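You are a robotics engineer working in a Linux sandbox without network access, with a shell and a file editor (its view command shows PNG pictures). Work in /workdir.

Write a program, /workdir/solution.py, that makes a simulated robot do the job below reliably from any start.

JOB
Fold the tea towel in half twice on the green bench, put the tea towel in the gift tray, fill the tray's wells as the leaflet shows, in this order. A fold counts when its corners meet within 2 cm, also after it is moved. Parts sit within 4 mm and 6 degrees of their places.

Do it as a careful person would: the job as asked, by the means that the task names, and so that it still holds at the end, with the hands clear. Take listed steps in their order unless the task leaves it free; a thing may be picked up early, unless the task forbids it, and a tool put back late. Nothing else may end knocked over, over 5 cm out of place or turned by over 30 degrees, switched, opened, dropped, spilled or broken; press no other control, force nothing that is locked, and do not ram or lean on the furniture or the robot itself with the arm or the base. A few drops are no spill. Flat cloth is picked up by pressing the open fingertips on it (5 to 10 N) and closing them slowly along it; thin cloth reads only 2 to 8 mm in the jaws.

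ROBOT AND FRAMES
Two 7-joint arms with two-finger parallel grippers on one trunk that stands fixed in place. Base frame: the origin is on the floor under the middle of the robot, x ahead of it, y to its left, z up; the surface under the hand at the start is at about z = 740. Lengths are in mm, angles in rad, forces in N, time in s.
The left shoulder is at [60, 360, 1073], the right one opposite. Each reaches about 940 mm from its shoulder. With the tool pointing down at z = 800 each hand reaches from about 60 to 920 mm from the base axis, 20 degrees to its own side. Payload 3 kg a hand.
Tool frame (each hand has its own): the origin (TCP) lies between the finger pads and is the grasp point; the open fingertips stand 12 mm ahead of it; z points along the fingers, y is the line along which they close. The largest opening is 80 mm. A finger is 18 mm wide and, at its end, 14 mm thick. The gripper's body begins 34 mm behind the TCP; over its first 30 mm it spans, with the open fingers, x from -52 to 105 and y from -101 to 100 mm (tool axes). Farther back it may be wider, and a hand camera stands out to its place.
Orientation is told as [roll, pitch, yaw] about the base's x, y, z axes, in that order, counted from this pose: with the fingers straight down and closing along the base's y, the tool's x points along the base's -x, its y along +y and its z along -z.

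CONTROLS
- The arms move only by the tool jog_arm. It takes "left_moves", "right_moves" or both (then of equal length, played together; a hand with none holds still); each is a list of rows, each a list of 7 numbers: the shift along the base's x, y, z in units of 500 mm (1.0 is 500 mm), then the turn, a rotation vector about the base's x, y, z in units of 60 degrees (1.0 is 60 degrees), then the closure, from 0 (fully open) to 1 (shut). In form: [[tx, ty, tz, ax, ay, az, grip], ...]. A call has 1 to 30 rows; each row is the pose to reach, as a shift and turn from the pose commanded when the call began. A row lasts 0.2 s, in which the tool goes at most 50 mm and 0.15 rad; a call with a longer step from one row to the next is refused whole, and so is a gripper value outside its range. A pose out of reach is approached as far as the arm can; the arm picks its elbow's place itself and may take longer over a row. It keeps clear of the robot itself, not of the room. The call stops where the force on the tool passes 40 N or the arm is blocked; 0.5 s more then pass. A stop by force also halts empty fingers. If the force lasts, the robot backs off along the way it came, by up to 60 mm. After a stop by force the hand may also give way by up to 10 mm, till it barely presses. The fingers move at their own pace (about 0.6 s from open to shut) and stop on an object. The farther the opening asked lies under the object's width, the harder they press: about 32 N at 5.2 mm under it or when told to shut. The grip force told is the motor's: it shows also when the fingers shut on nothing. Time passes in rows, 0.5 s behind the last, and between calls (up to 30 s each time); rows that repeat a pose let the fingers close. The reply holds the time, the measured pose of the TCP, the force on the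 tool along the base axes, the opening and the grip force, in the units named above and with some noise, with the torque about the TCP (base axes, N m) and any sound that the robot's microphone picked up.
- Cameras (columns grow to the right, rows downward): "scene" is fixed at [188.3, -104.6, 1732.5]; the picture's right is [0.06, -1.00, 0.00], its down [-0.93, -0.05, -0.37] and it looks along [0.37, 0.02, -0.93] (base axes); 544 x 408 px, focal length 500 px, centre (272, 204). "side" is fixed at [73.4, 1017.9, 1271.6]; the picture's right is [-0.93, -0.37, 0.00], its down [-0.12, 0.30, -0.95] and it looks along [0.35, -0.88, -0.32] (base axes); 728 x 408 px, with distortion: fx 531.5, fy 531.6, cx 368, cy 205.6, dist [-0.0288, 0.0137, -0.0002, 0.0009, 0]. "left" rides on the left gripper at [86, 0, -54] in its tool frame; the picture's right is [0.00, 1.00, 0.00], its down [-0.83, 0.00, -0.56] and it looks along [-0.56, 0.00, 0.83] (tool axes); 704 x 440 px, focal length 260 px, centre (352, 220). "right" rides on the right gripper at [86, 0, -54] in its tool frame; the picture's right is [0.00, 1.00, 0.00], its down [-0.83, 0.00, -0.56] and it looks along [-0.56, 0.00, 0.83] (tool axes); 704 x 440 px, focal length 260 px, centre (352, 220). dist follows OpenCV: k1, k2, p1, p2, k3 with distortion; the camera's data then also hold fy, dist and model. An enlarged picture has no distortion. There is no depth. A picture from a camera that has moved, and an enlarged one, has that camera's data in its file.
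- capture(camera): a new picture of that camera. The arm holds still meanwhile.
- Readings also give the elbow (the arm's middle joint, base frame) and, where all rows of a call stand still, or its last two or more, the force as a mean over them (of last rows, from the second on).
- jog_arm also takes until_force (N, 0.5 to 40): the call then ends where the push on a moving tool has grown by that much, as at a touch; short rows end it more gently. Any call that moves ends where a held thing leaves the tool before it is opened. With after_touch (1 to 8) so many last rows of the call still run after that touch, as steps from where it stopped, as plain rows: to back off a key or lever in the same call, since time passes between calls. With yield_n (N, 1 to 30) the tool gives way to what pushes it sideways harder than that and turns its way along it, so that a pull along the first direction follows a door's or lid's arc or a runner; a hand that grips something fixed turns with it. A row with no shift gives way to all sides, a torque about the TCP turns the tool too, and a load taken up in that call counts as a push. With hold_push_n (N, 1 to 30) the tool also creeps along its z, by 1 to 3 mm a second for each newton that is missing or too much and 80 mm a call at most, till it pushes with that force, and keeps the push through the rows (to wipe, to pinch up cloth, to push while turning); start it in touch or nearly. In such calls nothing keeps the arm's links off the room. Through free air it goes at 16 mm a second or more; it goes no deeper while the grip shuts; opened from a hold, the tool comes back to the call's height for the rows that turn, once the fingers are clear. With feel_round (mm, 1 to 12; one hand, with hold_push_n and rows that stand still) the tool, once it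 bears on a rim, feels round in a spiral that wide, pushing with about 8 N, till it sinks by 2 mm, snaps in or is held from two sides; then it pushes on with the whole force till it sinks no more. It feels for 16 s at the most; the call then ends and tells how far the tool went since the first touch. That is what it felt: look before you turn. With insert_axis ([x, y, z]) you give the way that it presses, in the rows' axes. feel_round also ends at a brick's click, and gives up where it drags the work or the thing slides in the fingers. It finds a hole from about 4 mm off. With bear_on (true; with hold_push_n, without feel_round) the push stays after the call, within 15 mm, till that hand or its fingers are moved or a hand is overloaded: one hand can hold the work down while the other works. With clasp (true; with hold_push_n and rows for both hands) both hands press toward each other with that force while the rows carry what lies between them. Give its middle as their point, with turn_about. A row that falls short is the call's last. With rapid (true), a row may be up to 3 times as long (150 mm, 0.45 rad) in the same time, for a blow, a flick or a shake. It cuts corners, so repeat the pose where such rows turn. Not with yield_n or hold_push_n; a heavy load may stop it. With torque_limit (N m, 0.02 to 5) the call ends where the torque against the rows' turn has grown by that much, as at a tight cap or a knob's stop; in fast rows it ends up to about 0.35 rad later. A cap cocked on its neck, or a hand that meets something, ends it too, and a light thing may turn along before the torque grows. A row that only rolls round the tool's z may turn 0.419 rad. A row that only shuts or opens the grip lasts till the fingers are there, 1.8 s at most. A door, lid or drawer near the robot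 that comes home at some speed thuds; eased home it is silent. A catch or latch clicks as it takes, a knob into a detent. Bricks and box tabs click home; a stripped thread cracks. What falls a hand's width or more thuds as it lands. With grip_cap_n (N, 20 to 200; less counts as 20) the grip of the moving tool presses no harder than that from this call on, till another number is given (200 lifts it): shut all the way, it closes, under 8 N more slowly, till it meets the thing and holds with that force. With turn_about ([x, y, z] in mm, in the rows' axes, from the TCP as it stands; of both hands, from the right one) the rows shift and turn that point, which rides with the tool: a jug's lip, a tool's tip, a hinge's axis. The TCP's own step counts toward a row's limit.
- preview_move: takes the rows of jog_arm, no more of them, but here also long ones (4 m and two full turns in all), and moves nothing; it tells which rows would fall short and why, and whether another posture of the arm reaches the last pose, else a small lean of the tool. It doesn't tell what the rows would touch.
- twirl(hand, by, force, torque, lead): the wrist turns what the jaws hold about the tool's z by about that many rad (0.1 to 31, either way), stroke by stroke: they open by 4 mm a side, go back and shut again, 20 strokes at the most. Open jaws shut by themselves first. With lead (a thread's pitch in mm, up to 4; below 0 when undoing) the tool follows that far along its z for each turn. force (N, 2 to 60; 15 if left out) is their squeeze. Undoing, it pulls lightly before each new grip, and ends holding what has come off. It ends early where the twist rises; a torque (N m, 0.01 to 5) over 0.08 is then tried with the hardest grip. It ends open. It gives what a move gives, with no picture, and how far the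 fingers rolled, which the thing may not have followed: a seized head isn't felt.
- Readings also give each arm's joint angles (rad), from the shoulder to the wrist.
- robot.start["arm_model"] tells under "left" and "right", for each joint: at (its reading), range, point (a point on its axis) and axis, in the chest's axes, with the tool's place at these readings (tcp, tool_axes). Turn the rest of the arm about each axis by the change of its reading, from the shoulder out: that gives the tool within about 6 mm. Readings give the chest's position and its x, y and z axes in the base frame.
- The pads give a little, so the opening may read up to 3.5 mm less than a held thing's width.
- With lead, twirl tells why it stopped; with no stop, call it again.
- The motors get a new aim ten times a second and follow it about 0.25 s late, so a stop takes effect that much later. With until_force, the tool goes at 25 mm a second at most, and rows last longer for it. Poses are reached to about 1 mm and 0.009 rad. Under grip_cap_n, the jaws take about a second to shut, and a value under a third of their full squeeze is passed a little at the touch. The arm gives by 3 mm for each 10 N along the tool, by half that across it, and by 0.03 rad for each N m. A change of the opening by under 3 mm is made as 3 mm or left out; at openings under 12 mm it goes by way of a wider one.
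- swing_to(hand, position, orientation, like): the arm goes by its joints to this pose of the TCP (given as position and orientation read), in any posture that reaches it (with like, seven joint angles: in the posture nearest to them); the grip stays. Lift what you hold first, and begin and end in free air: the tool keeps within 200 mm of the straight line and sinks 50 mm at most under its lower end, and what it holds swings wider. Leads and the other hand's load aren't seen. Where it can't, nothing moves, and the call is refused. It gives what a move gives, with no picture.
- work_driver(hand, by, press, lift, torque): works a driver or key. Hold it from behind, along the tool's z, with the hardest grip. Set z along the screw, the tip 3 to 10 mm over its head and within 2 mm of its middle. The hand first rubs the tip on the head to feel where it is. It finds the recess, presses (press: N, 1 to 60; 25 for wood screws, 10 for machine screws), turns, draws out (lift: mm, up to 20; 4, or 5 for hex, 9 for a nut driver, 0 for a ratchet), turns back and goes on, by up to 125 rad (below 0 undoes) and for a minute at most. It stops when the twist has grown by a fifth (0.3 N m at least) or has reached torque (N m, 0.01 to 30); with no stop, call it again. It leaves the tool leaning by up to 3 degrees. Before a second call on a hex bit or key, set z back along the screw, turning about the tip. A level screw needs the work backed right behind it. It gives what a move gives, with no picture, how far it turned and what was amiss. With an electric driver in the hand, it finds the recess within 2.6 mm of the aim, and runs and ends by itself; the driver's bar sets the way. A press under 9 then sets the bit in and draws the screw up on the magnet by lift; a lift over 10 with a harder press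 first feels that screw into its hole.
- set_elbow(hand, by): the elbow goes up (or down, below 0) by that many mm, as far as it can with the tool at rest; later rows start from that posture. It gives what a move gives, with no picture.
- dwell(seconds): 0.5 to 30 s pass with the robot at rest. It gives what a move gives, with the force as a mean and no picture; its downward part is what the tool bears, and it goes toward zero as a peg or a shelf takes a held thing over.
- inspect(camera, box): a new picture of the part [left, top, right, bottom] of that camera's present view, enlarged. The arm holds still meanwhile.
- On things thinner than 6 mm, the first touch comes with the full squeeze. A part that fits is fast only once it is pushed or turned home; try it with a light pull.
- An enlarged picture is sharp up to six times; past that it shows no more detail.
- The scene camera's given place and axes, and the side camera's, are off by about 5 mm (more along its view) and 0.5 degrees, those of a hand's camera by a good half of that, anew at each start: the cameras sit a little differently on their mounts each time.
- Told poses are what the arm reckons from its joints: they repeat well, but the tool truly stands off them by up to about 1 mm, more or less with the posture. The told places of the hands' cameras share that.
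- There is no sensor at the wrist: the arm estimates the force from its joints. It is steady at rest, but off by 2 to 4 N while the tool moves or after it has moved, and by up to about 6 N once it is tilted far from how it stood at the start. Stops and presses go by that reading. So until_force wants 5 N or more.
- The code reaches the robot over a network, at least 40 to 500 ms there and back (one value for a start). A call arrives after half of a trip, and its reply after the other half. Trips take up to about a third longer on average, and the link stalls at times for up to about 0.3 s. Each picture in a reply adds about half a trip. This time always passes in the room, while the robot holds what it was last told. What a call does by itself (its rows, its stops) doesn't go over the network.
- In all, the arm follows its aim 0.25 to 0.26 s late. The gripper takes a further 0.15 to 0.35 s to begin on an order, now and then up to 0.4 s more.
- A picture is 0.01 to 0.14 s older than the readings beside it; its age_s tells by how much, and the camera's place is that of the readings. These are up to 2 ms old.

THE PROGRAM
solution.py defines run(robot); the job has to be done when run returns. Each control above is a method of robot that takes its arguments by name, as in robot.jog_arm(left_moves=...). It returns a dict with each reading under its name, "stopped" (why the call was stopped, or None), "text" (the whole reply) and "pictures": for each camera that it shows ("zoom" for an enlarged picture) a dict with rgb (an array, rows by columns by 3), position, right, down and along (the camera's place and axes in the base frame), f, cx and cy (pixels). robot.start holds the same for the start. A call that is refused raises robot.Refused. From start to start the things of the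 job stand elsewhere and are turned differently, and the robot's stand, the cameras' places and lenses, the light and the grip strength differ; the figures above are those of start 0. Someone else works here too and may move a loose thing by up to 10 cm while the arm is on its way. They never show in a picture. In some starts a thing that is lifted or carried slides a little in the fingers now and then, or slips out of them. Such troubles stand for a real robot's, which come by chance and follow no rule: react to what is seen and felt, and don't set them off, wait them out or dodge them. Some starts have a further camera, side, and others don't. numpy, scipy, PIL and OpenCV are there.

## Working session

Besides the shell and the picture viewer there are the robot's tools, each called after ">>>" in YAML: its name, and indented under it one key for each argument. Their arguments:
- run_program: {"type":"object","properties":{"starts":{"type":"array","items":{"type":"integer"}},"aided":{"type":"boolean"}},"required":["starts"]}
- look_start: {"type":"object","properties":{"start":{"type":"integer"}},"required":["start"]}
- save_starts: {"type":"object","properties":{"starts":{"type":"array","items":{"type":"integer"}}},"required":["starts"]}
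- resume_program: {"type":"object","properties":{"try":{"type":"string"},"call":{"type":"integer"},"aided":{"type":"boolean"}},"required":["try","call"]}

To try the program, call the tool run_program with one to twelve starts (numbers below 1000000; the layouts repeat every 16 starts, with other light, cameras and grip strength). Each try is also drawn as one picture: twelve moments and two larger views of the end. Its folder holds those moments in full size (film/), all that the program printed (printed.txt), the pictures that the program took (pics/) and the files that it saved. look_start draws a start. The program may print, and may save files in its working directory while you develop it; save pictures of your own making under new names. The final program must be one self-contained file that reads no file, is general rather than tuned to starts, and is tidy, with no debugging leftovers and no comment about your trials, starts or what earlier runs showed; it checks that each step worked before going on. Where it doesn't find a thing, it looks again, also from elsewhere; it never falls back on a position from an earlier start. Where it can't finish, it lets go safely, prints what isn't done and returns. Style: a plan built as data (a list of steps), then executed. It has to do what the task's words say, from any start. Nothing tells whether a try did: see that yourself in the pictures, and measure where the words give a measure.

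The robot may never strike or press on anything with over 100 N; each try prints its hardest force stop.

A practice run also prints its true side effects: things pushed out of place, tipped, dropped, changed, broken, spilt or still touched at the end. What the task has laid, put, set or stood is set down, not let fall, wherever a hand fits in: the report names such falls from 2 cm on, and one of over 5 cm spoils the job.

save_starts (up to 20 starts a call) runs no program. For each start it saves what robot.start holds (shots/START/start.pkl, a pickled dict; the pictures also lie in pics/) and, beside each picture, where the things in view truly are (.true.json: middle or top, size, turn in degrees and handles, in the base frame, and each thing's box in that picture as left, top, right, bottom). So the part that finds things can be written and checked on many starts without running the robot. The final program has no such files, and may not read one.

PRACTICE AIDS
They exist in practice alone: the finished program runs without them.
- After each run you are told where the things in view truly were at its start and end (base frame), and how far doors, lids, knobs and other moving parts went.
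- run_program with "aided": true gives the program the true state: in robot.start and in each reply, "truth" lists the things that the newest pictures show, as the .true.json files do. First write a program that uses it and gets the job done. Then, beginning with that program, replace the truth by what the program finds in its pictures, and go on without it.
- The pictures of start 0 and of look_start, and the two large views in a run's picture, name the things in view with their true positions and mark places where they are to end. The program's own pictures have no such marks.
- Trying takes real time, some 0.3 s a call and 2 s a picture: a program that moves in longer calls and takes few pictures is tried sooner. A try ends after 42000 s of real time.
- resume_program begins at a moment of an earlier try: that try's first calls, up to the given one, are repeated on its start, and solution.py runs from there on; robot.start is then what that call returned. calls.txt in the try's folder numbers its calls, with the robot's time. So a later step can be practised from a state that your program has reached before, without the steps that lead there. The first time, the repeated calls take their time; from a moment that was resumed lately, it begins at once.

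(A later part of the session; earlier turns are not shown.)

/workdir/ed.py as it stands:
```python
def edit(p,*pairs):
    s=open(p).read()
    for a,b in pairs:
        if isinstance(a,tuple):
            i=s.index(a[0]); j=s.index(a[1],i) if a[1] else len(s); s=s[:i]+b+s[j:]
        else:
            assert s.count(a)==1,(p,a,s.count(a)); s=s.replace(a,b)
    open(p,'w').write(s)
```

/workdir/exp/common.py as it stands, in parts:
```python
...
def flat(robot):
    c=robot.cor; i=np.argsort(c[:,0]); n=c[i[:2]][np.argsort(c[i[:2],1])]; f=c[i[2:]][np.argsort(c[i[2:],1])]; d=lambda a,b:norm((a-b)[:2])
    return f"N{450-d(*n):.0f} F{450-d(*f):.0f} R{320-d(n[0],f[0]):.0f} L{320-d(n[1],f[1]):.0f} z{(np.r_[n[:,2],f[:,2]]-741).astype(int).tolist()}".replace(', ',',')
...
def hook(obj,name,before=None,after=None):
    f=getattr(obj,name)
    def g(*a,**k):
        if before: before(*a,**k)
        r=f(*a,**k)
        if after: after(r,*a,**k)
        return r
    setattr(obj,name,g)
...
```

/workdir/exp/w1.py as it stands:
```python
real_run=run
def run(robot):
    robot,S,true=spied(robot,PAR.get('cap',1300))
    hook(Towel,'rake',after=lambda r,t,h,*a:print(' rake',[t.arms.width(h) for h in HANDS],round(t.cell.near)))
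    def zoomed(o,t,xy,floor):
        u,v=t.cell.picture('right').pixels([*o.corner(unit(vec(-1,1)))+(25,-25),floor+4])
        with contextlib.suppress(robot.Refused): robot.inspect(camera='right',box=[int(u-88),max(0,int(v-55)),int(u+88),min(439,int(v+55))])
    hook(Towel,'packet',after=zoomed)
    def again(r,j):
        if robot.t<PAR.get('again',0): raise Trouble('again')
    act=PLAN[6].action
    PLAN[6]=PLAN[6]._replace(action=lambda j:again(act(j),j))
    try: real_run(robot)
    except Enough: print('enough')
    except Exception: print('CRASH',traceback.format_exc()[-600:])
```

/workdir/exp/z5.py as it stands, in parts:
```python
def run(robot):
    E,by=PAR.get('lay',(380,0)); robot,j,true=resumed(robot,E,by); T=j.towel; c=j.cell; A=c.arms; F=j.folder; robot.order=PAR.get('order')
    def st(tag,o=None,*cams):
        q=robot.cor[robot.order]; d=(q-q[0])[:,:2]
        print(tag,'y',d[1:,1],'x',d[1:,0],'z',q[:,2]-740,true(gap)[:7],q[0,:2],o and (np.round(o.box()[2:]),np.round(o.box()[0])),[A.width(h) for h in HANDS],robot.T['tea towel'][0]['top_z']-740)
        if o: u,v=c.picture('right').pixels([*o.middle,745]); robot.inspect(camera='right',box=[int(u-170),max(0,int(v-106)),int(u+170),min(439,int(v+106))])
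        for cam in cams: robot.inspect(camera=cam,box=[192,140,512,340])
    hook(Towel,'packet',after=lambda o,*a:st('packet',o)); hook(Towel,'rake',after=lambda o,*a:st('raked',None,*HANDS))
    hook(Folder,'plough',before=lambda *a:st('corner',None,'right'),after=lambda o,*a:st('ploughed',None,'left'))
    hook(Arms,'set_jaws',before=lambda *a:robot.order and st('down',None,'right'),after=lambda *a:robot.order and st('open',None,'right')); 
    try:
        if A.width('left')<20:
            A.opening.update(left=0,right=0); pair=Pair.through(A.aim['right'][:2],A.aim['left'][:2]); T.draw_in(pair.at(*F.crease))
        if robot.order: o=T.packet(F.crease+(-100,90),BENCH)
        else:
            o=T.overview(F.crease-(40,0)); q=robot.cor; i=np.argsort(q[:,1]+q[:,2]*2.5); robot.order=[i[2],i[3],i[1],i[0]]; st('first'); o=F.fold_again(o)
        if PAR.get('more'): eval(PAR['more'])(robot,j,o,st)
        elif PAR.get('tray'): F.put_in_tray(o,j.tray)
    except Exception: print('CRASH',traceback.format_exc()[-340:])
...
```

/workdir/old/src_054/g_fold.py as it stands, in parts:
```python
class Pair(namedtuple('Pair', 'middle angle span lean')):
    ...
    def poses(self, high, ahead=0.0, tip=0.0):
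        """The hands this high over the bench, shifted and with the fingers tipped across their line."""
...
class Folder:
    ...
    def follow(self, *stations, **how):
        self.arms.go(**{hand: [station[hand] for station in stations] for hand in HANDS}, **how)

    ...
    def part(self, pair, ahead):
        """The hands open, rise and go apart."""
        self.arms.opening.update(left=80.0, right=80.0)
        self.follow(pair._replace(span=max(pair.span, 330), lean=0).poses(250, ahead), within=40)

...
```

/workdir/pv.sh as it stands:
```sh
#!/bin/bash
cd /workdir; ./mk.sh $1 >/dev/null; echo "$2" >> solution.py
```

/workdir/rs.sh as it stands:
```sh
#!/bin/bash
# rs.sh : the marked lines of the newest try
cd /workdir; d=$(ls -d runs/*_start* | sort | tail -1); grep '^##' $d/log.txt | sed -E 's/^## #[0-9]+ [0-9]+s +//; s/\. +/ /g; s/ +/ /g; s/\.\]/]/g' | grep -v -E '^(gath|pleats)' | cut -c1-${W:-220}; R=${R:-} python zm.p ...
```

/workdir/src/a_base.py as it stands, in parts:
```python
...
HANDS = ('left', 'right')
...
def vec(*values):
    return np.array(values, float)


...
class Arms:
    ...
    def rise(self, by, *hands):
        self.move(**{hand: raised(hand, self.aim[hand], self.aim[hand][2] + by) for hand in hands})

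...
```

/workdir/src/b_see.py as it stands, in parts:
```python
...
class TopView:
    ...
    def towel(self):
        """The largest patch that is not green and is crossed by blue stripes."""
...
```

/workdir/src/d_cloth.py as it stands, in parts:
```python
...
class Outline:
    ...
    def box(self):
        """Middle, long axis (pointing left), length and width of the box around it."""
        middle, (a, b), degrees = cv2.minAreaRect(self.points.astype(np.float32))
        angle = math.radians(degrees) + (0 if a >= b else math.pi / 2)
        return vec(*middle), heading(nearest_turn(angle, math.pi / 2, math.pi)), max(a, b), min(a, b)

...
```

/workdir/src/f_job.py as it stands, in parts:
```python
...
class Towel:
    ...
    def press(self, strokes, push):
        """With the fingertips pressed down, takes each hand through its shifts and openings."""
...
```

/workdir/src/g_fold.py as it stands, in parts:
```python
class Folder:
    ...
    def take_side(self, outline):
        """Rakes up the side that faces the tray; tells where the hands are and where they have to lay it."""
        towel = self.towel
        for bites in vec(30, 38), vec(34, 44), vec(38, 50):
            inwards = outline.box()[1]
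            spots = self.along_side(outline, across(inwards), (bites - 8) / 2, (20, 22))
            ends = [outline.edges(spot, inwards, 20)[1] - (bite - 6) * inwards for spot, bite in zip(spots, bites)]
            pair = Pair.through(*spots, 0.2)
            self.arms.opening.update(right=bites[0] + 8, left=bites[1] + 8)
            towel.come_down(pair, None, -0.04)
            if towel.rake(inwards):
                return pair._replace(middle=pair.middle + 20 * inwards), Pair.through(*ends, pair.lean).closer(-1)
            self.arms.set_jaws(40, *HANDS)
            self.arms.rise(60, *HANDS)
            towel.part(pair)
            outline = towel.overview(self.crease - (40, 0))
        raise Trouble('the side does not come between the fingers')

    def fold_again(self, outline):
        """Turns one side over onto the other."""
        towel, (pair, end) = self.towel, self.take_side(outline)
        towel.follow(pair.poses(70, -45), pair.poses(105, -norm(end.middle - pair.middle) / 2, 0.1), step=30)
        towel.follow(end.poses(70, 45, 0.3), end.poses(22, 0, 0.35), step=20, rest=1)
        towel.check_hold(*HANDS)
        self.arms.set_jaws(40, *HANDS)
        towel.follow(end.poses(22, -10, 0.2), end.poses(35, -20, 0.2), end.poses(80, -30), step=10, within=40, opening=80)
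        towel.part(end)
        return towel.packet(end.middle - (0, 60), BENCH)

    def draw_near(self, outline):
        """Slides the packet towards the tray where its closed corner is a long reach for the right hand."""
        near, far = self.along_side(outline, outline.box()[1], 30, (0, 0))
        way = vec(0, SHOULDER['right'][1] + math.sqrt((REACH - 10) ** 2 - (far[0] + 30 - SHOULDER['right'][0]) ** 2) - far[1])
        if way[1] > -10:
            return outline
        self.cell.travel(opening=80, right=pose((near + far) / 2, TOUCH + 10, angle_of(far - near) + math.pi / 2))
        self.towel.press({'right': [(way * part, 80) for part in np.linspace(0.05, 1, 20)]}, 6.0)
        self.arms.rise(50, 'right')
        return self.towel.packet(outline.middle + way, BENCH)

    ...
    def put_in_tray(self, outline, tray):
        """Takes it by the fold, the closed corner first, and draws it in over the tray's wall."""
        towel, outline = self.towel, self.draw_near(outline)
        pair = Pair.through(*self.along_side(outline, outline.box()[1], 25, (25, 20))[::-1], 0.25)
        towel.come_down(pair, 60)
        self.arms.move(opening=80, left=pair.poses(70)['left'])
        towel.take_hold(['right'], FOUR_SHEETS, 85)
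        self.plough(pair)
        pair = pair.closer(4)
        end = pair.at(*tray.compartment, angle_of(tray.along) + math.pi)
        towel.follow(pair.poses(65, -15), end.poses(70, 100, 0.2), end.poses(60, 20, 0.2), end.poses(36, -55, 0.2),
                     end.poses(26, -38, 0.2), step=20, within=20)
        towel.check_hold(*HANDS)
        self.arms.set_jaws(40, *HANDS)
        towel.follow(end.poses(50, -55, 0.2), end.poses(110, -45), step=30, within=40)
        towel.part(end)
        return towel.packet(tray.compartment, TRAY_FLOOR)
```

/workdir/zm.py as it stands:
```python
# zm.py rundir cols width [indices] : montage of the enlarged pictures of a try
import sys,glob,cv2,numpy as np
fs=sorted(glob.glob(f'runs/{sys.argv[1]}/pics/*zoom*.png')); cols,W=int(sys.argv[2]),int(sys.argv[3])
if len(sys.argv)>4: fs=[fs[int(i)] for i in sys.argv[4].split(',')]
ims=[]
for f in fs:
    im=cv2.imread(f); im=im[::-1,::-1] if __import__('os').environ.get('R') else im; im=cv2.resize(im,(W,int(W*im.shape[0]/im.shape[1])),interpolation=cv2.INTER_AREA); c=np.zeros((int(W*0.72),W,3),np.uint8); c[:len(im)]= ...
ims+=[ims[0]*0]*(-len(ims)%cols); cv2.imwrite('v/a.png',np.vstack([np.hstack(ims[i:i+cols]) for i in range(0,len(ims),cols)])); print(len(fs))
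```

```bash
cd /workdir; ./rs.sh 5 320; cat fs.sh; ./fs.sh 135
```

```text
first y [ 0 -317 -324] x [0 3 0] z [ 1 3 17 1] GAPS 2 [397 235] None [80.2, 80.2] 17.0
raked y [ -2 -290 -289] x [-2 1 -4] z [ 1 2 40 19] GAPS 3 [402 229] None [2.7, 2.7] 40.0
down y [ -2 -19 -26] x [-1 1 -4] z [ 1 2 39 20] GAP 42 [401 235] None [2.7, 2.7] 39.0
open y [ -2 -3 -18] x [-2 1 3] z [ 1 2 24 23] GAP 29 [402 235] None [39.5, 40.7] 26.0
packet y [ -2 1 -14] x [-2 -2 1] z [ 1 2 2 14] GAP 19 [402 235] (([237., 174]), ([512., 161])) [79.4, 79.4] 26.0
CRASH lf.along_side(outline, outline.box()[1], 30, (0, 0)) ~~~~~~~~~~~~~~~^^^^^^^^^^^^^^^^^^^^^^^^^^^^^^^^^^^^^^^ File "solution.py", line 1224, in along_side for out, depth, inset in zip((-axis, axis), depths, insets): 
03:05:22
#!/bin/bash
# fs.sh run : hard force stops
for d in runs/$1_start*; do grep -E 'passed its limit' $d/log.txt | grep -v '^##' | sed -E 's/jog_arm //; s/stopped in row ([0-9]+) \(([lr])[a-z]* hand\): /!\1\2 /; s/the force on the tool passed its limit at //; s/\(the readings[^|]*//; s/; the commanded[^|]*//' | cut -c1-${W:-230} | head -${N:-4} | sed "s/^/${d##*start}: /"; done
100: 215 take_hold>pleat>press t=543 !3l 61 N | l [343 530 755] F[1 1 1] w36.1 J-0.5,0.3,0.0,0.0,-2.1 | r [353 145 754] F[-1 -1 2] w36.1 J1.0,0.7,0.1,-0.1,-0.5
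100: 426 take_hold>pleat>press t=1111 !3l 75 N | l [353 546 754] F[-2 -9 36] w42.0 J-0.4,0.3,-0.0,0.6,-2.6 | r [354 128 755] F[-1 -1 1] w41.2 J0.8,0.6,0.2,-0.3,-0.4
87: 266 take_hold>pleat>press t=711 !3l 51 N | l [391 543 754] F[-2 -2 2] w36.3 J-0.7,0.4,0.1,-0.4,-1.8 | r [359 148 754] F[-1 0 -1] w35.5 J0.8,0.7,0.2,-0.3,-0.3
87: 300 take_hold>pleat>press t=801 !3l 69 N | l [401 530 754] F[-3 -2 22] w41.2 J-0.7,0.4,0.1,-0.5,-1.6 | r [384 113 754] F[-1 0 -1] w40.5 J0.7,0.7,0.2,-0.3,-0.4
87: 326 take_hold>pleat>press t=871 !3l 69 N | l [359 518 754] F[-5 -4 12] w36.4 J-0.4,0.3,-0.0,0.2,-2.2 | r [357 122 754] F[-2 2 1] w31.9 J0.9,0.6,0.1,-0.2,-0.4
87: 495 take_hold>pleat>press t=1394 !4l 49 N | l [431 383 755] F[-0 0 -0] w44.2 J-0.1,0.3,-0.0,-0.1,-1.4 | r [419 -330 1080] F[-2 1 -0] w80.0 J0.4,-0.6,-0.3,-0.2,0.2
92: 209 take_hold>pleat>press t=510 !3l 76 N | l [420 507 754] F[-0 -1 3] w27.7 J-0.4,0.4,0.0,-0.1,-1.9 | r [425 119 754] F[-0 0 3] w36.7 J0.8,0.7,0.2,-0.2,-0.5
92: 262 take_hold>pleat>press t=638 !3l 75 N | l [358 528 754] F[2 -0 -0] w36.3 J-0.6,0.3,-0.0,-0.3,-1.8 | r [357 130 754] F[0 0 2] w35.9 J0.9,0.6,0.1,-0.2,-0.4
96: 396 take_hold>pleat>press t=980 !3l 57 N | l [408 460 754] F[0 1 2] w36.1 J-0.2,0.3,-0.0,0.1,-1.9 | r [414 95 755] F[0 2 2] w35.6 J1.0,0.6,-0.1,0.1,-0.7
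```

View /workdir/v/a.png

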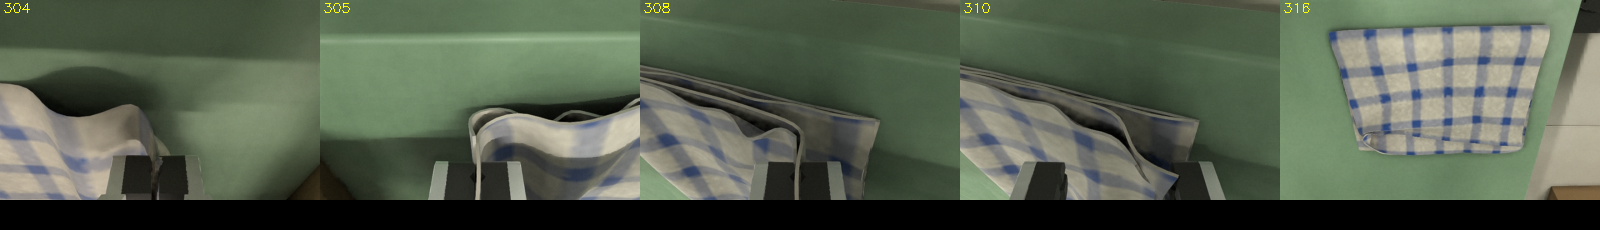

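```bash
cd /workdir; python - <<'E'
from ed import edit
edit('src/g_fold.py',('''step=10, within=40, opening=80)
        towel.part(end)
''','''step=10, within=40, opening=80)
        self.stroke_down(end)
        towel.part(end)
'''),('''    def draw_near(''','''    def stroke_down(self, pair):
        """One finger of each hand pins the packet while the other strokes its open side flat."""
        self.towel.follow(pair.poses(60, 26), pair.poses(22, 26), pair.poses(10, 26), rest=1, opening=0, within=20)
        stroke = [(-pair.forwards * max(0, gap - 5) / 2, gap) for gap in np.linspace(10, 60, 11)]
        self.towel.press(dict.fromkeys(HANDS, stroke), 9.0)
        self.arms.rise(50, *HANDS)

    def draw_near('''),("vec(30, 38), vec(34, 44), vec(38, 50)","vec(30, 33), vec(33, 39), vec(37, 46)"),
("outline.box()[1], 30, (0, 0))","outline.box()[1], (30, 30), (0, 0))"),("outline.box()[1], 25, (25, 20))","outline.box()[1], (25, 25), (25, 20))"))
edit('exp/z5.py',("    try:\n","    hook(Folder,'stroke_down',before=lambda *a:st('laid',None,*HANDS),after=lambda *a:st('stroked',None,*HANDS))\n    try:\n"),
("hook(Arms,'set_jaws',before=lambda *a:robot.order and st('down',None,'right'),after=lambda *a:robot.order and st('open',None,'right')); ",""))
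E
./pv.sh z5 "PAR=dict(tray=1)"
```

```text
(no output)
```

>>> resume_program:
  try: "151_start56"
  call: 249
  aided: true

```text
start 56: the program ran to its end; ended at 682 s after 43 calls; force stops 0; side effects: gt towel is still touched; picture: runs/152_start56/film.png
truly, at the start (base frame, mm): tea towel middle [589.0, 253.0, 759.0], its own corners [[551.0, 177.0, 741.0], [627.0, 156.0, 741.0], [574.0, 331.0, 741.0], [508.0, 360.0, 741.0]], 26% lying open; green bench top [745.0, 0.0, 740.0], turned 90.0 degrees; gift tray top [550.0, -243.0, 744.0], turned 90.0 degrees; copper cup middle [661.0, -60.0, 770.0], turned 137.0 degrees; copper cup middle [758.0, -225.0, 770.0], turned -139.0 degrees; tea tin middle [805.0, -10.0, 775.0], turned 116.0 degrees; pocket flask middle [778.0, -418.0, 820.0], turned 134.0 degrees; gift tray middle [550.0, -280.0, 757.0], turned -90.0 degrees; gift leaflet middle [988.0, -21.0, 873.0], turned -88.0 degrees
truly, at the end (base frame, mm): tea towel middle [543.0, 91.0, 769.0], its own corners [[441.0, 154.0, 742.0], [439.0, 158.0, 742.0], [436.0, 142.0, 748.0], [442.0, 155.0, 741.0]], 19% lying open; green bench top [745.0, 0.0, 740.0], turned 90.0 degrees; gift tray top [550.0, -243.0, 744.0], turned 90.0 degrees; copper cup middle [560.0, -566.0, 770.0], turned 139.0 degrees; copper cup middle [758.0, -225.0, 770.0], turned -139.0 degrees; tea tin middle [650.0, -567.0, 775.0], turned 118.0 degrees; pocket flask middle [440.0, -567.0, 820.0], turned 133.0 degrees; gift leaflet middle [988.0, -21.0, 873.0], turned -88.0 degrees; gift tray middle [550.0, -280.0, 757.0], turned -90.0 degrees
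```

```bash
cd /workdir; ./rs.sh 5 320
```

```text
first y [ 0 -317 -324] x [0 3 0] z [ 1 3 17 1] GAPS 2 [397 235] None [80.2, 80.2] 17.0
raked y [ -2 -290 -290] x [-1 1 -3] z [ 1 2 39 19] GAPS 2 [402 230] None [2.7, 2.7] 39.0
laid y [ -1 2 -12] x [-1 -2 0] z [ 1 2 2 12] GAP 17 [401 232] None [80.2, 79.4] 29.0
stroked y [ -1 4 -14] x [-1 -3 -6] z [1 2 2 8] GAP 19 [400 241] None [60.0, 60.0] 15.0
packet y [ -1 4 -14] x [-1 -3 -6] z [1 2 2 8] GAP 19 [400 241] (([238., 173]), ([518., 184])) [80.2, 79.8] 15.0
packet y [ -2 3 -15] x [-1 -4 -5] z [1 2 2 8] GAP 19 [401 179] (([237., 174]), ([518., 118])) [80.2, 79.8] 16.0
corner y [ -1 3 -13] x [-1 -4 -6] z [1 2 2 8] GAP 17 [442 155] None [80.2, 4.6] 111.0
CRASH head, 0.25)['left'] for by, high, ahead in way]) ~~~~~~~~~~~~^^^^^^^^^^^^^^^^^^^^^^^^^^^^^^^^^^^^^^^^^^^^^^^^^^^^^^^^^^^^^^^^^^^^^^^^^^^^^^^^^^^^^^^^^^^^^^^^^^^^^ File "solution.py", line 202, in go raise Trouble(f
03:11:36
```

View /workdir/v/a.png

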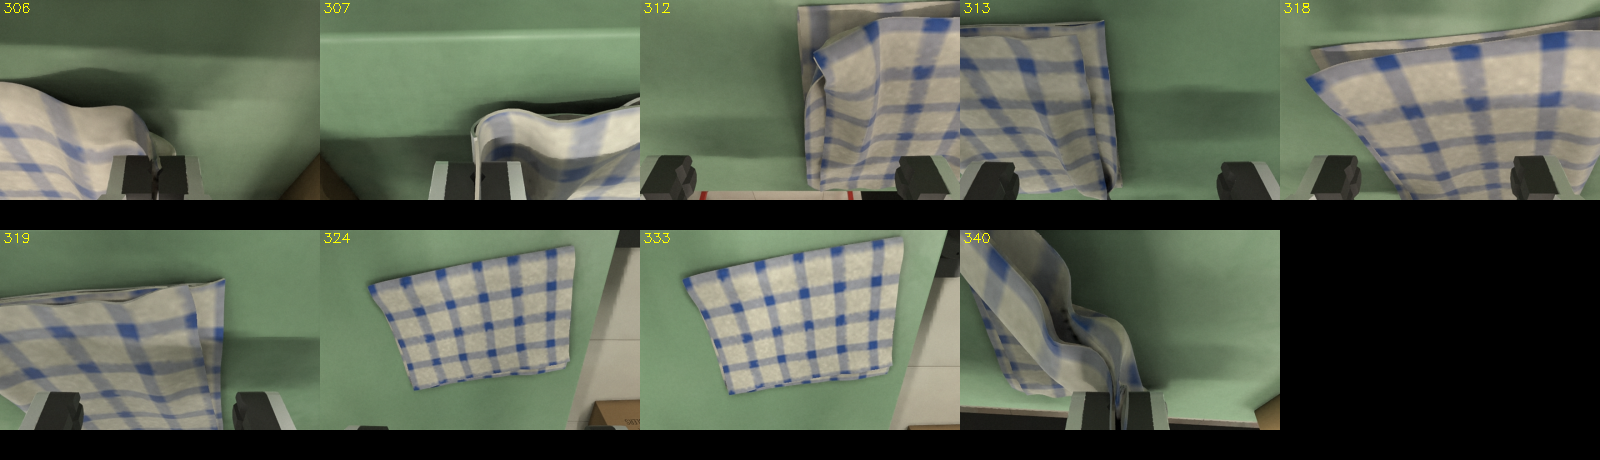

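```bash
cd /workdir; grep -B4 'plough' runs/152_start56/log.txt | grep jog | cut -c1-420; sed -i "s/vec(30, 33), vec(33, 39)/vec(*PAR['bite']), vec(33, 39)/; s/(bite - 6) \* inwards/(bite - PAR['less']) * inwards/; s/come_down(pair, None, -0.04)/come_down(pair, None, -PAR['tip'])/; s/pair.poses(60, 26), pair.poses(22, 26), pair.poses(10, 26)/*(pair.poses(high, PAR['pin'], -PAR['ptip']) for high in (60, 22, 10))/" src/g_fold.py;  ./pv.sh z5 "PAR=dict(bite=(39,36),less=5,tip=0.02,pin=16,ptip=0.015)"
```

```text
43 jog_arm put_in_tray>plough t=682  | l [490 45 822] F[-0 0 -0] w80.2 J0.0,0.5,0.6,-1.0,1.6 | r [622 74 836] F[2 1 2] w4.6 J0.3,1.0,0.6,-0.4,-2.5 REACH left hand out of reach, approached as far as the arm can: row 6 (row 6: the arm would meet the other arm; short by 11.0 mm and 0.035 rad)
```

>>> resume_program:
  try: "151_start56"
  call: 249
  aided: true

```text
start 56: the program ran to its end; ended at 646 s after 27 calls; force stops 0; side effects: none; picture: runs/153_start56/film.png
truly, at the start (base frame, mm): tea towel middle [589.0, 253.0, 759.0], its own corners [[551.0, 177.0, 741.0], [627.0, 156.0, 741.0], [574.0, 331.0, 741.0], [508.0, 360.0, 741.0]], 26% lying open; green bench top [745.0, 0.0, 740.0], turned 90.0 degrees; gift tray top [550.0, -243.0, 744.0], turned 90.0 degrees; copper cup middle [661.0, -60.0, 770.0], turned 137.0 degrees; copper cup middle [758.0, -225.0, 770.0], turned -139.0 degrees; tea tin middle [805.0, -10.0, 775.0], turned 116.0 degrees; pocket flask middle [778.0, -418.0, 820.0], turned 134.0 degrees; gift tray middle [550.0, -280.0, 757.0], turned -90.0 degrees; gift leaflet middle [988.0, -21.0, 873.0], turned -88.0 degrees
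truly, at the end (base frame, mm): tea towel middle [509.0, 167.0, 745.0], its own corners [[401.0, 233.0, 743.0], [392.0, 239.0, 741.0], [393.0, 230.0, 749.0], [401.0, 233.0, 741.0]], 27% lying open; green bench top [745.0, 0.0, 740.0], turned 90.0 degrees; gift tray top [550.0, -243.0, 744.0], turned 90.0 degrees; copper cup middle [560.0, -566.0, 770.0], turned 139.0 degrees; copper cup middle [758.0, -225.0, 770.0], turned -139.0 degrees; tea tin middle [650.0, -567.0, 775.0], turned 118.0 degrees; pocket flask middle [440.0, -567.0, 820.0], turned 133.0 degrees
```

```bash
cd /workdir; ./rs.sh 4 400
```

```text
first y [ 0 -317 -324] x [0 3 0] z [ 1 3 17 1] GAPS 2 [397 235] None [80.2, 80.2] 17.0
raked y [ 0 -277 -286] x [ 0 8 -4] z [ 1 3 45 17] GAPS 2 [405 235] None [2.7, 3.0] 45.0
laid y [ 0 5 -8] x [ 0 -5 -7] z [ 1 3 1 15] GAP 19 [403 234] None [79.4, 80.2] 30.0
stroked y [ 0 6 -3] x [ 0 -9 -8] z [1 3 1 9] GAP 12 [401 233] None [60.0, 59.7] 23.0
packet y [ 0 6 -3] x [ 0 -9 -8] z [1 3 1 9] GAP 12 [401 233] (([245., 174]), ([512., 175])) [80.2, 79.8] 23.0
03:15:28
```

View /workdir/v/a.png

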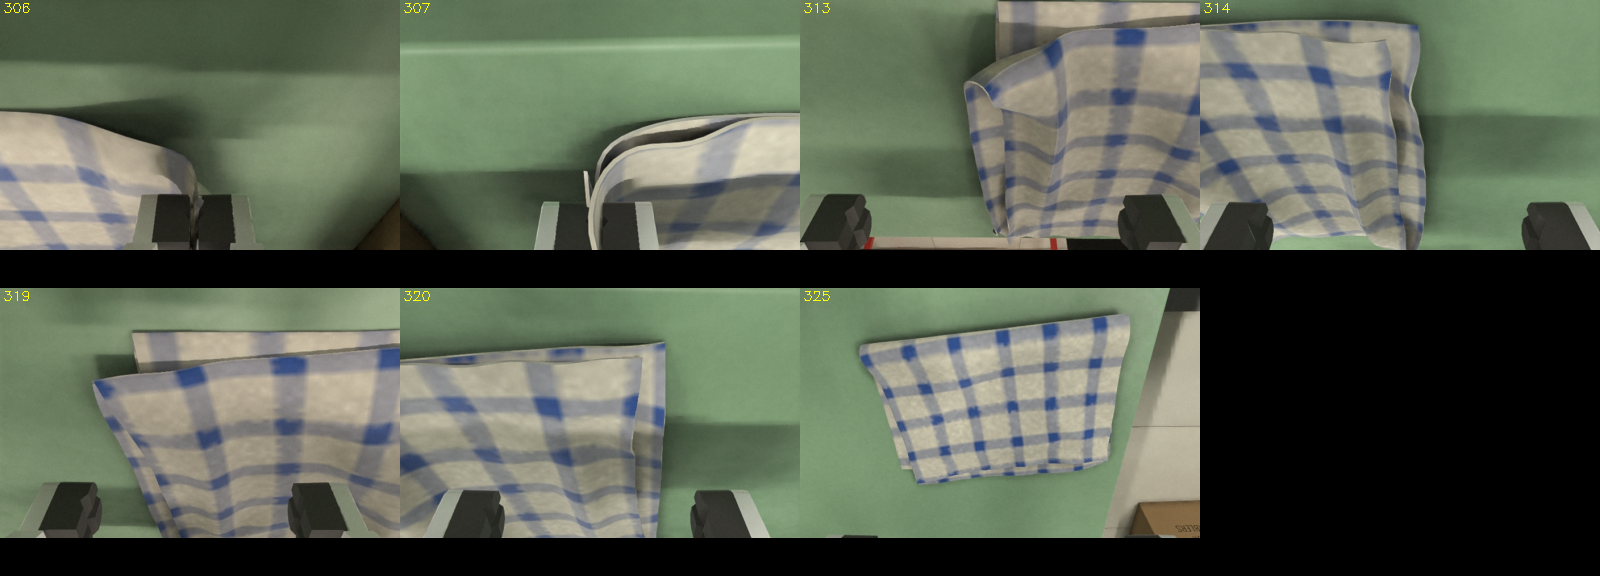

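```bash
cd /workdir; wc -l src/*.py exp/w1.py exp/z5.py exp/z4.py exp/common.py exp/dbg.py; cat src/a_base.py
```

```text
  232 src/a_base.py
  154 src/b_see.py
  117 src/c_parts.py
  115 src/d_cloth.py
   56 src/e_cell.py
  527 src/f_job.py
  112 src/g_fold.py
  220 src/h_pack.py
  117 src/i_plan.py
   15 exp/w1.py
   24 exp/z5.py
   22 exp/z4.py
   75 exp/common.py
   30 exp/dbg.py
 1816 total
"""Fold the tea towel twice, lay it in the gift tray and fill the tray's wells.

Lengths are in mm and angles in rad, in the base frame.  A pose is the vector
[x, y, z, yaw, lean_x, lean_y]: the hand is turned by yaw about the vertical
and its fingers then swing from straight down towards (lean_x, lean_y).
"""
import contextlib
import functools
import itertools
import math
from collections import Counter, namedtuple

import cv2
import numpy as np
from scipy import ndimage, optimize, signal, sparse, stats
from scipy.sparse.csgraph import dijkstra
from scipy.spatial.transform import Rotation

HANDS = ('left', 'right')
SHOULDER = {'left': np.array([60.0, 360.0]), 'right': np.array([60.0, -360.0])}
BENCH = 740.0           # height of the bench top
TOUCH = BENCH + 13      # height of the TCP with the fingertips on the bench
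REACH = 765.0           # from the shoulder, fingers straight down on the bench
WRIST_TRAVEL = 2.65     # to either side of its middle
FINGERS_DOWN = np.diag([-1.0, 1.0, -1.0])


class Trouble(Exception):
    """A step did not have the effect that it should have."""


# ---------------------------------------------------------------- geometry

def vec(*values):
    return np.array(values, float)


def norm(v):
    return float(np.linalg.norm(v))


def unit(v):
    return np.asarray(v, float) / max(norm(v), 1e-9)


def heading(angle):
    return vec(math.cos(angle), math.sin(angle))


def angle_of(v):
    return math.atan2(v[1], v[0])


def across(v):
    return vec(-v[1], v[0])


def nearest_turn(angle, to, period=2 * math.pi):
    return angle + period * round((to - angle) / period)


def pose(xy, z, yaw=0.0, lean=(0.0, 0.0)):
    return vec(xy[0], xy[1], z, yaw, lean[0], lean[1])


def shifted(p, dx=0.0, dy=0.0, dz=0.0):
    return p + vec(dx, dy, dz, 0, 0, 0)


def at_height(p, z):
    return shifted(p, dz=z - p[2])


def tool_axes(p):
    turn = Rotation.from_rotvec([p[5], -p[4], 0]) * Rotation.from_rotvec([0, 0, p[3]])
    return turn.as_matrix() @ FINGERS_DOWN


def read_axes(orientation):
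    return Rotation.from_euler('xyz', orientation).as_matrix() @ FINGERS_DOWN


def reach_limits(z):
    """How near to and far from its shoulder a hand gets at this height, fingers straight down."""
    return (np.interp(z, [760, 830, 980, 1100], [250, 325, 325, 200]),
            np.interp(z, [900, 1100, 1250, 1350], [REACH, 735, 665, 595]))


def within_reach(hand, p):
    out = p[:2] - SHOULDER[hand]
    nearest, farthest = reach_limits(p[2])
    return nearest - 25 < norm(out) - 170 * p[4:] @ unit(out) < farthest + 5


def airborne(hand, xy, z, yaw=0.0, lean=(0.0, 0.0)):
    """A pose that leans further outwards or inwards as far as the arm needs to get there."""
    out = np.asarray(xy, float) - SHOULDER[hand]
    wrist = norm(out) - 200 * unit(out) @ lean
    more = np.clip((wrist - np.clip(wrist, *reach_limits(z))) / 200, -0.5, 0.7)
    most = np.interp(norm(out), [290, 560, 800], [0.05, 0.42, 1.2]) + max(0.0, z - 770) / 600
    return pose(xy, z, yaw, lean + unit(out) * min(more, most - unit(out) @ lean))


def raised(hand, p, z):
    return airborne(hand, p[:2], z, p[3], p[4:])


def easy_yaw(hand, xy):
    """The yaw that has the wrist in the middle of its travel."""
    return angle_of(np.asarray(xy)[:2] - SHOULDER[hand]) + (-0.785 if hand == 'left' else 0.785)


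# ---------------------------------------------------------------- the robot

def rows_for(change, step):
    """How many rows a change of pose takes."""
    return math.ceil(max(norm(change[:3]) / step, (abs(change[3]) + norm(change[4:])) / 0.14, 1) - 1e-6)


class Arms:
    """Moves the hands along poses and keeps their latest readings."""

    def __init__(self, robot):
        self.robot = robot
        self.reading = dict(robot.start)
        self.aim = {hand: pose((0, 0), 0) for hand in HANDS}
        self.aim = {hand: self.measured(hand) for hand in HANDS}
        self.opening = {hand: 80.0 if self.width(hand) > 40 else 0.0 for hand in HANDS}

    def width(self, hand):
        return float(self.reading[hand + '_width'])

    def holds(self, hand):
        return self.opening[hand] == 0 and self.width(hand) > 0.6

    def force(self, hand):
        return np.array(self.reading[hand + '_ft_force'], float)

    def measured(self, hand):
        axes = read_axes(self.reading[hand + '_orientation'])
        lean = unit(axes[:2, 2]) * math.acos(min(1.0, -axes[2, 2]))
        rest = Rotation.from_rotvec([-lean[1], lean[0], 0]).as_matrix() @ axes
        yaw = nearest_turn(angle_of(-rest[:2, 0]), self.aim[hand][3])
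        return vec(*self.reading[hand + '_position'], yaw, *lean)

    def jog(self, steps, **options):
        """One call: steps maps a hand to its rows, each a pose and an opening."""
        moves = {}
        for hand, rows in steps.items():
            start = self.aim[hand]
            back = tool_axes(start).T
            moves[hand + '_moves'] = [
                [*map(float, (p[:3] - start[:3]) / 500),
                 *map(float, Rotation.from_matrix(tool_axes(p) @ back).as_rotvec() / (math.pi / 3)),
                 float(np.clip(1 - opening / 80, 0, 1))]
                for p, opening in rows]
        reply = self.robot.jog_arm(**moves, **options)
        self.reading.update(reply)
        cut_short = reply['stopped'] or 'hold_push_n' in options or 'out of reach' in reply['text']
        for hand, rows in steps.items():
            self.aim[hand], self.opening[hand] = rows[-1][0].copy(), rows[-1][1]
            here = self.measured(hand)
            if 'hold_push_n' in options:
                self.aim[hand] = shifted(here, dz=-0.3 * max(0.0, self.force(hand)[2]))
            elif cut_short or norm(here[:3] - self.aim[hand][:3]) > 8:
                self.aim[hand] = here
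        return reply['stopped']

    def move(self, step=45.0, rest=0, opening=None, options=None, **ways):
        """Takes each named hand through its poses, together; tells what stopped them."""
        ways = {hand: [self.aim[hand], *np.atleast_2d(way)] for hand, way in ways.items()}
        rows = {hand: [] for hand in ways}
        for leg in range(1, len(next(iter(ways.values())))):
            spans = [way[leg] - way[leg - 1] for way in ways.values()]
            count = max(rows_for(span, step) for span in spans)
            for hand, span in zip(ways, spans):
                rows[hand] += [ways[hand][leg - 1] + span * (i + 1) / count for i in range(count)]
        for hand in rows:
            width = self.opening[hand] if opening is None else opening
            rows[hand] = [(p, width) for p in rows[hand] + rows[hand][-1:] * rest]
        while any(rows.values()):
            count = min(30, *(self.rows_in_one_call(hand, rows[hand]) for hand in rows))
            stopped = self.jog({hand: rows[hand][:count] for hand in rows}, **(options or {}))
            if stopped:
                return stopped
            rows = {hand: rows[hand][count:] for hand in rows}
            if any(left and rows_for(left[0][0] - self.aim[hand], 49) > 1 for hand, left in rows.items()):
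                return 'out of reach'
        return None

    def rows_in_one_call(self, hand, rows):
        turned = [abs(p[3] - self.aim[hand][3]) > 2.6 for p, _ in rows]
        return turned.index(True) if any(turned) else len(rows)

    def go(self, within=12.0, **how):
        """A move that has to arrive."""
        stopped = self.move(**how)
        for hand in HANDS:
            if hand in how:
                miss = norm(self.measured(hand)[:3] - np.atleast_2d(how[hand])[-1][:3])
                if miss > within:
                    raise Trouble(f'the {hand} hand stayed {miss:.0f} mm short: {stopped}')

    def rise(self, by, *hands):
        self.move(**{hand: raised(hand, self.aim[hand], self.aim[hand][2] + by) for hand in hands})

    def swing(self, hand, target):
        """Goes by the joints to a pose in free air, into the posture with the elbow straight up."""
        orientation = Rotation.from_matrix(tool_axes(target) @ FINGERS_DOWN).as_euler('xyz')
        mirror, bearing = -1 if hand == 'left' else 1, angle_of(target[:2] - SHOULDER[hand])
        with contextlib.suppress(self.robot.Refused):
            self.reading.update(self.robot.swing_to(
                hand=hand, position=target[:3].tolist(), orientation=orientation.tolist(),
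                like=[mirror * bearing, -0.2, 0, 2.2, 0, 1.1, float(mirror * (bearing - target[3]))]))
            self.aim[hand] = target.copy()
            self.aim[hand] = self.measured(hand)

    def untwist(self, *hands, most=0.6):
        """Brings back elbows that have wandered round to the side; the hands have to be in free air."""
        for hand in hands:
            if abs(self.reading[hand + '_joint angles'][2]) > most:
                self.swing(hand, self.aim[hand])

    def raise_elbows(self, *hands):
        """Does the same for elbows that have only begun to wander, with the hands at rest."""
        for hand in hands:
            if abs(self.reading[hand + '_joint angles'][2]) > 0.25:
                with contextlib.suppress(self.robot.Refused):
                    self.reading.update(self.robot.set_elbow(hand=hand, by=200))

    def set_jaws(self, opening, *hands, **options):
        self.jog({hand: [(self.aim[hand], opening)] for hand in hands}, **options)
```

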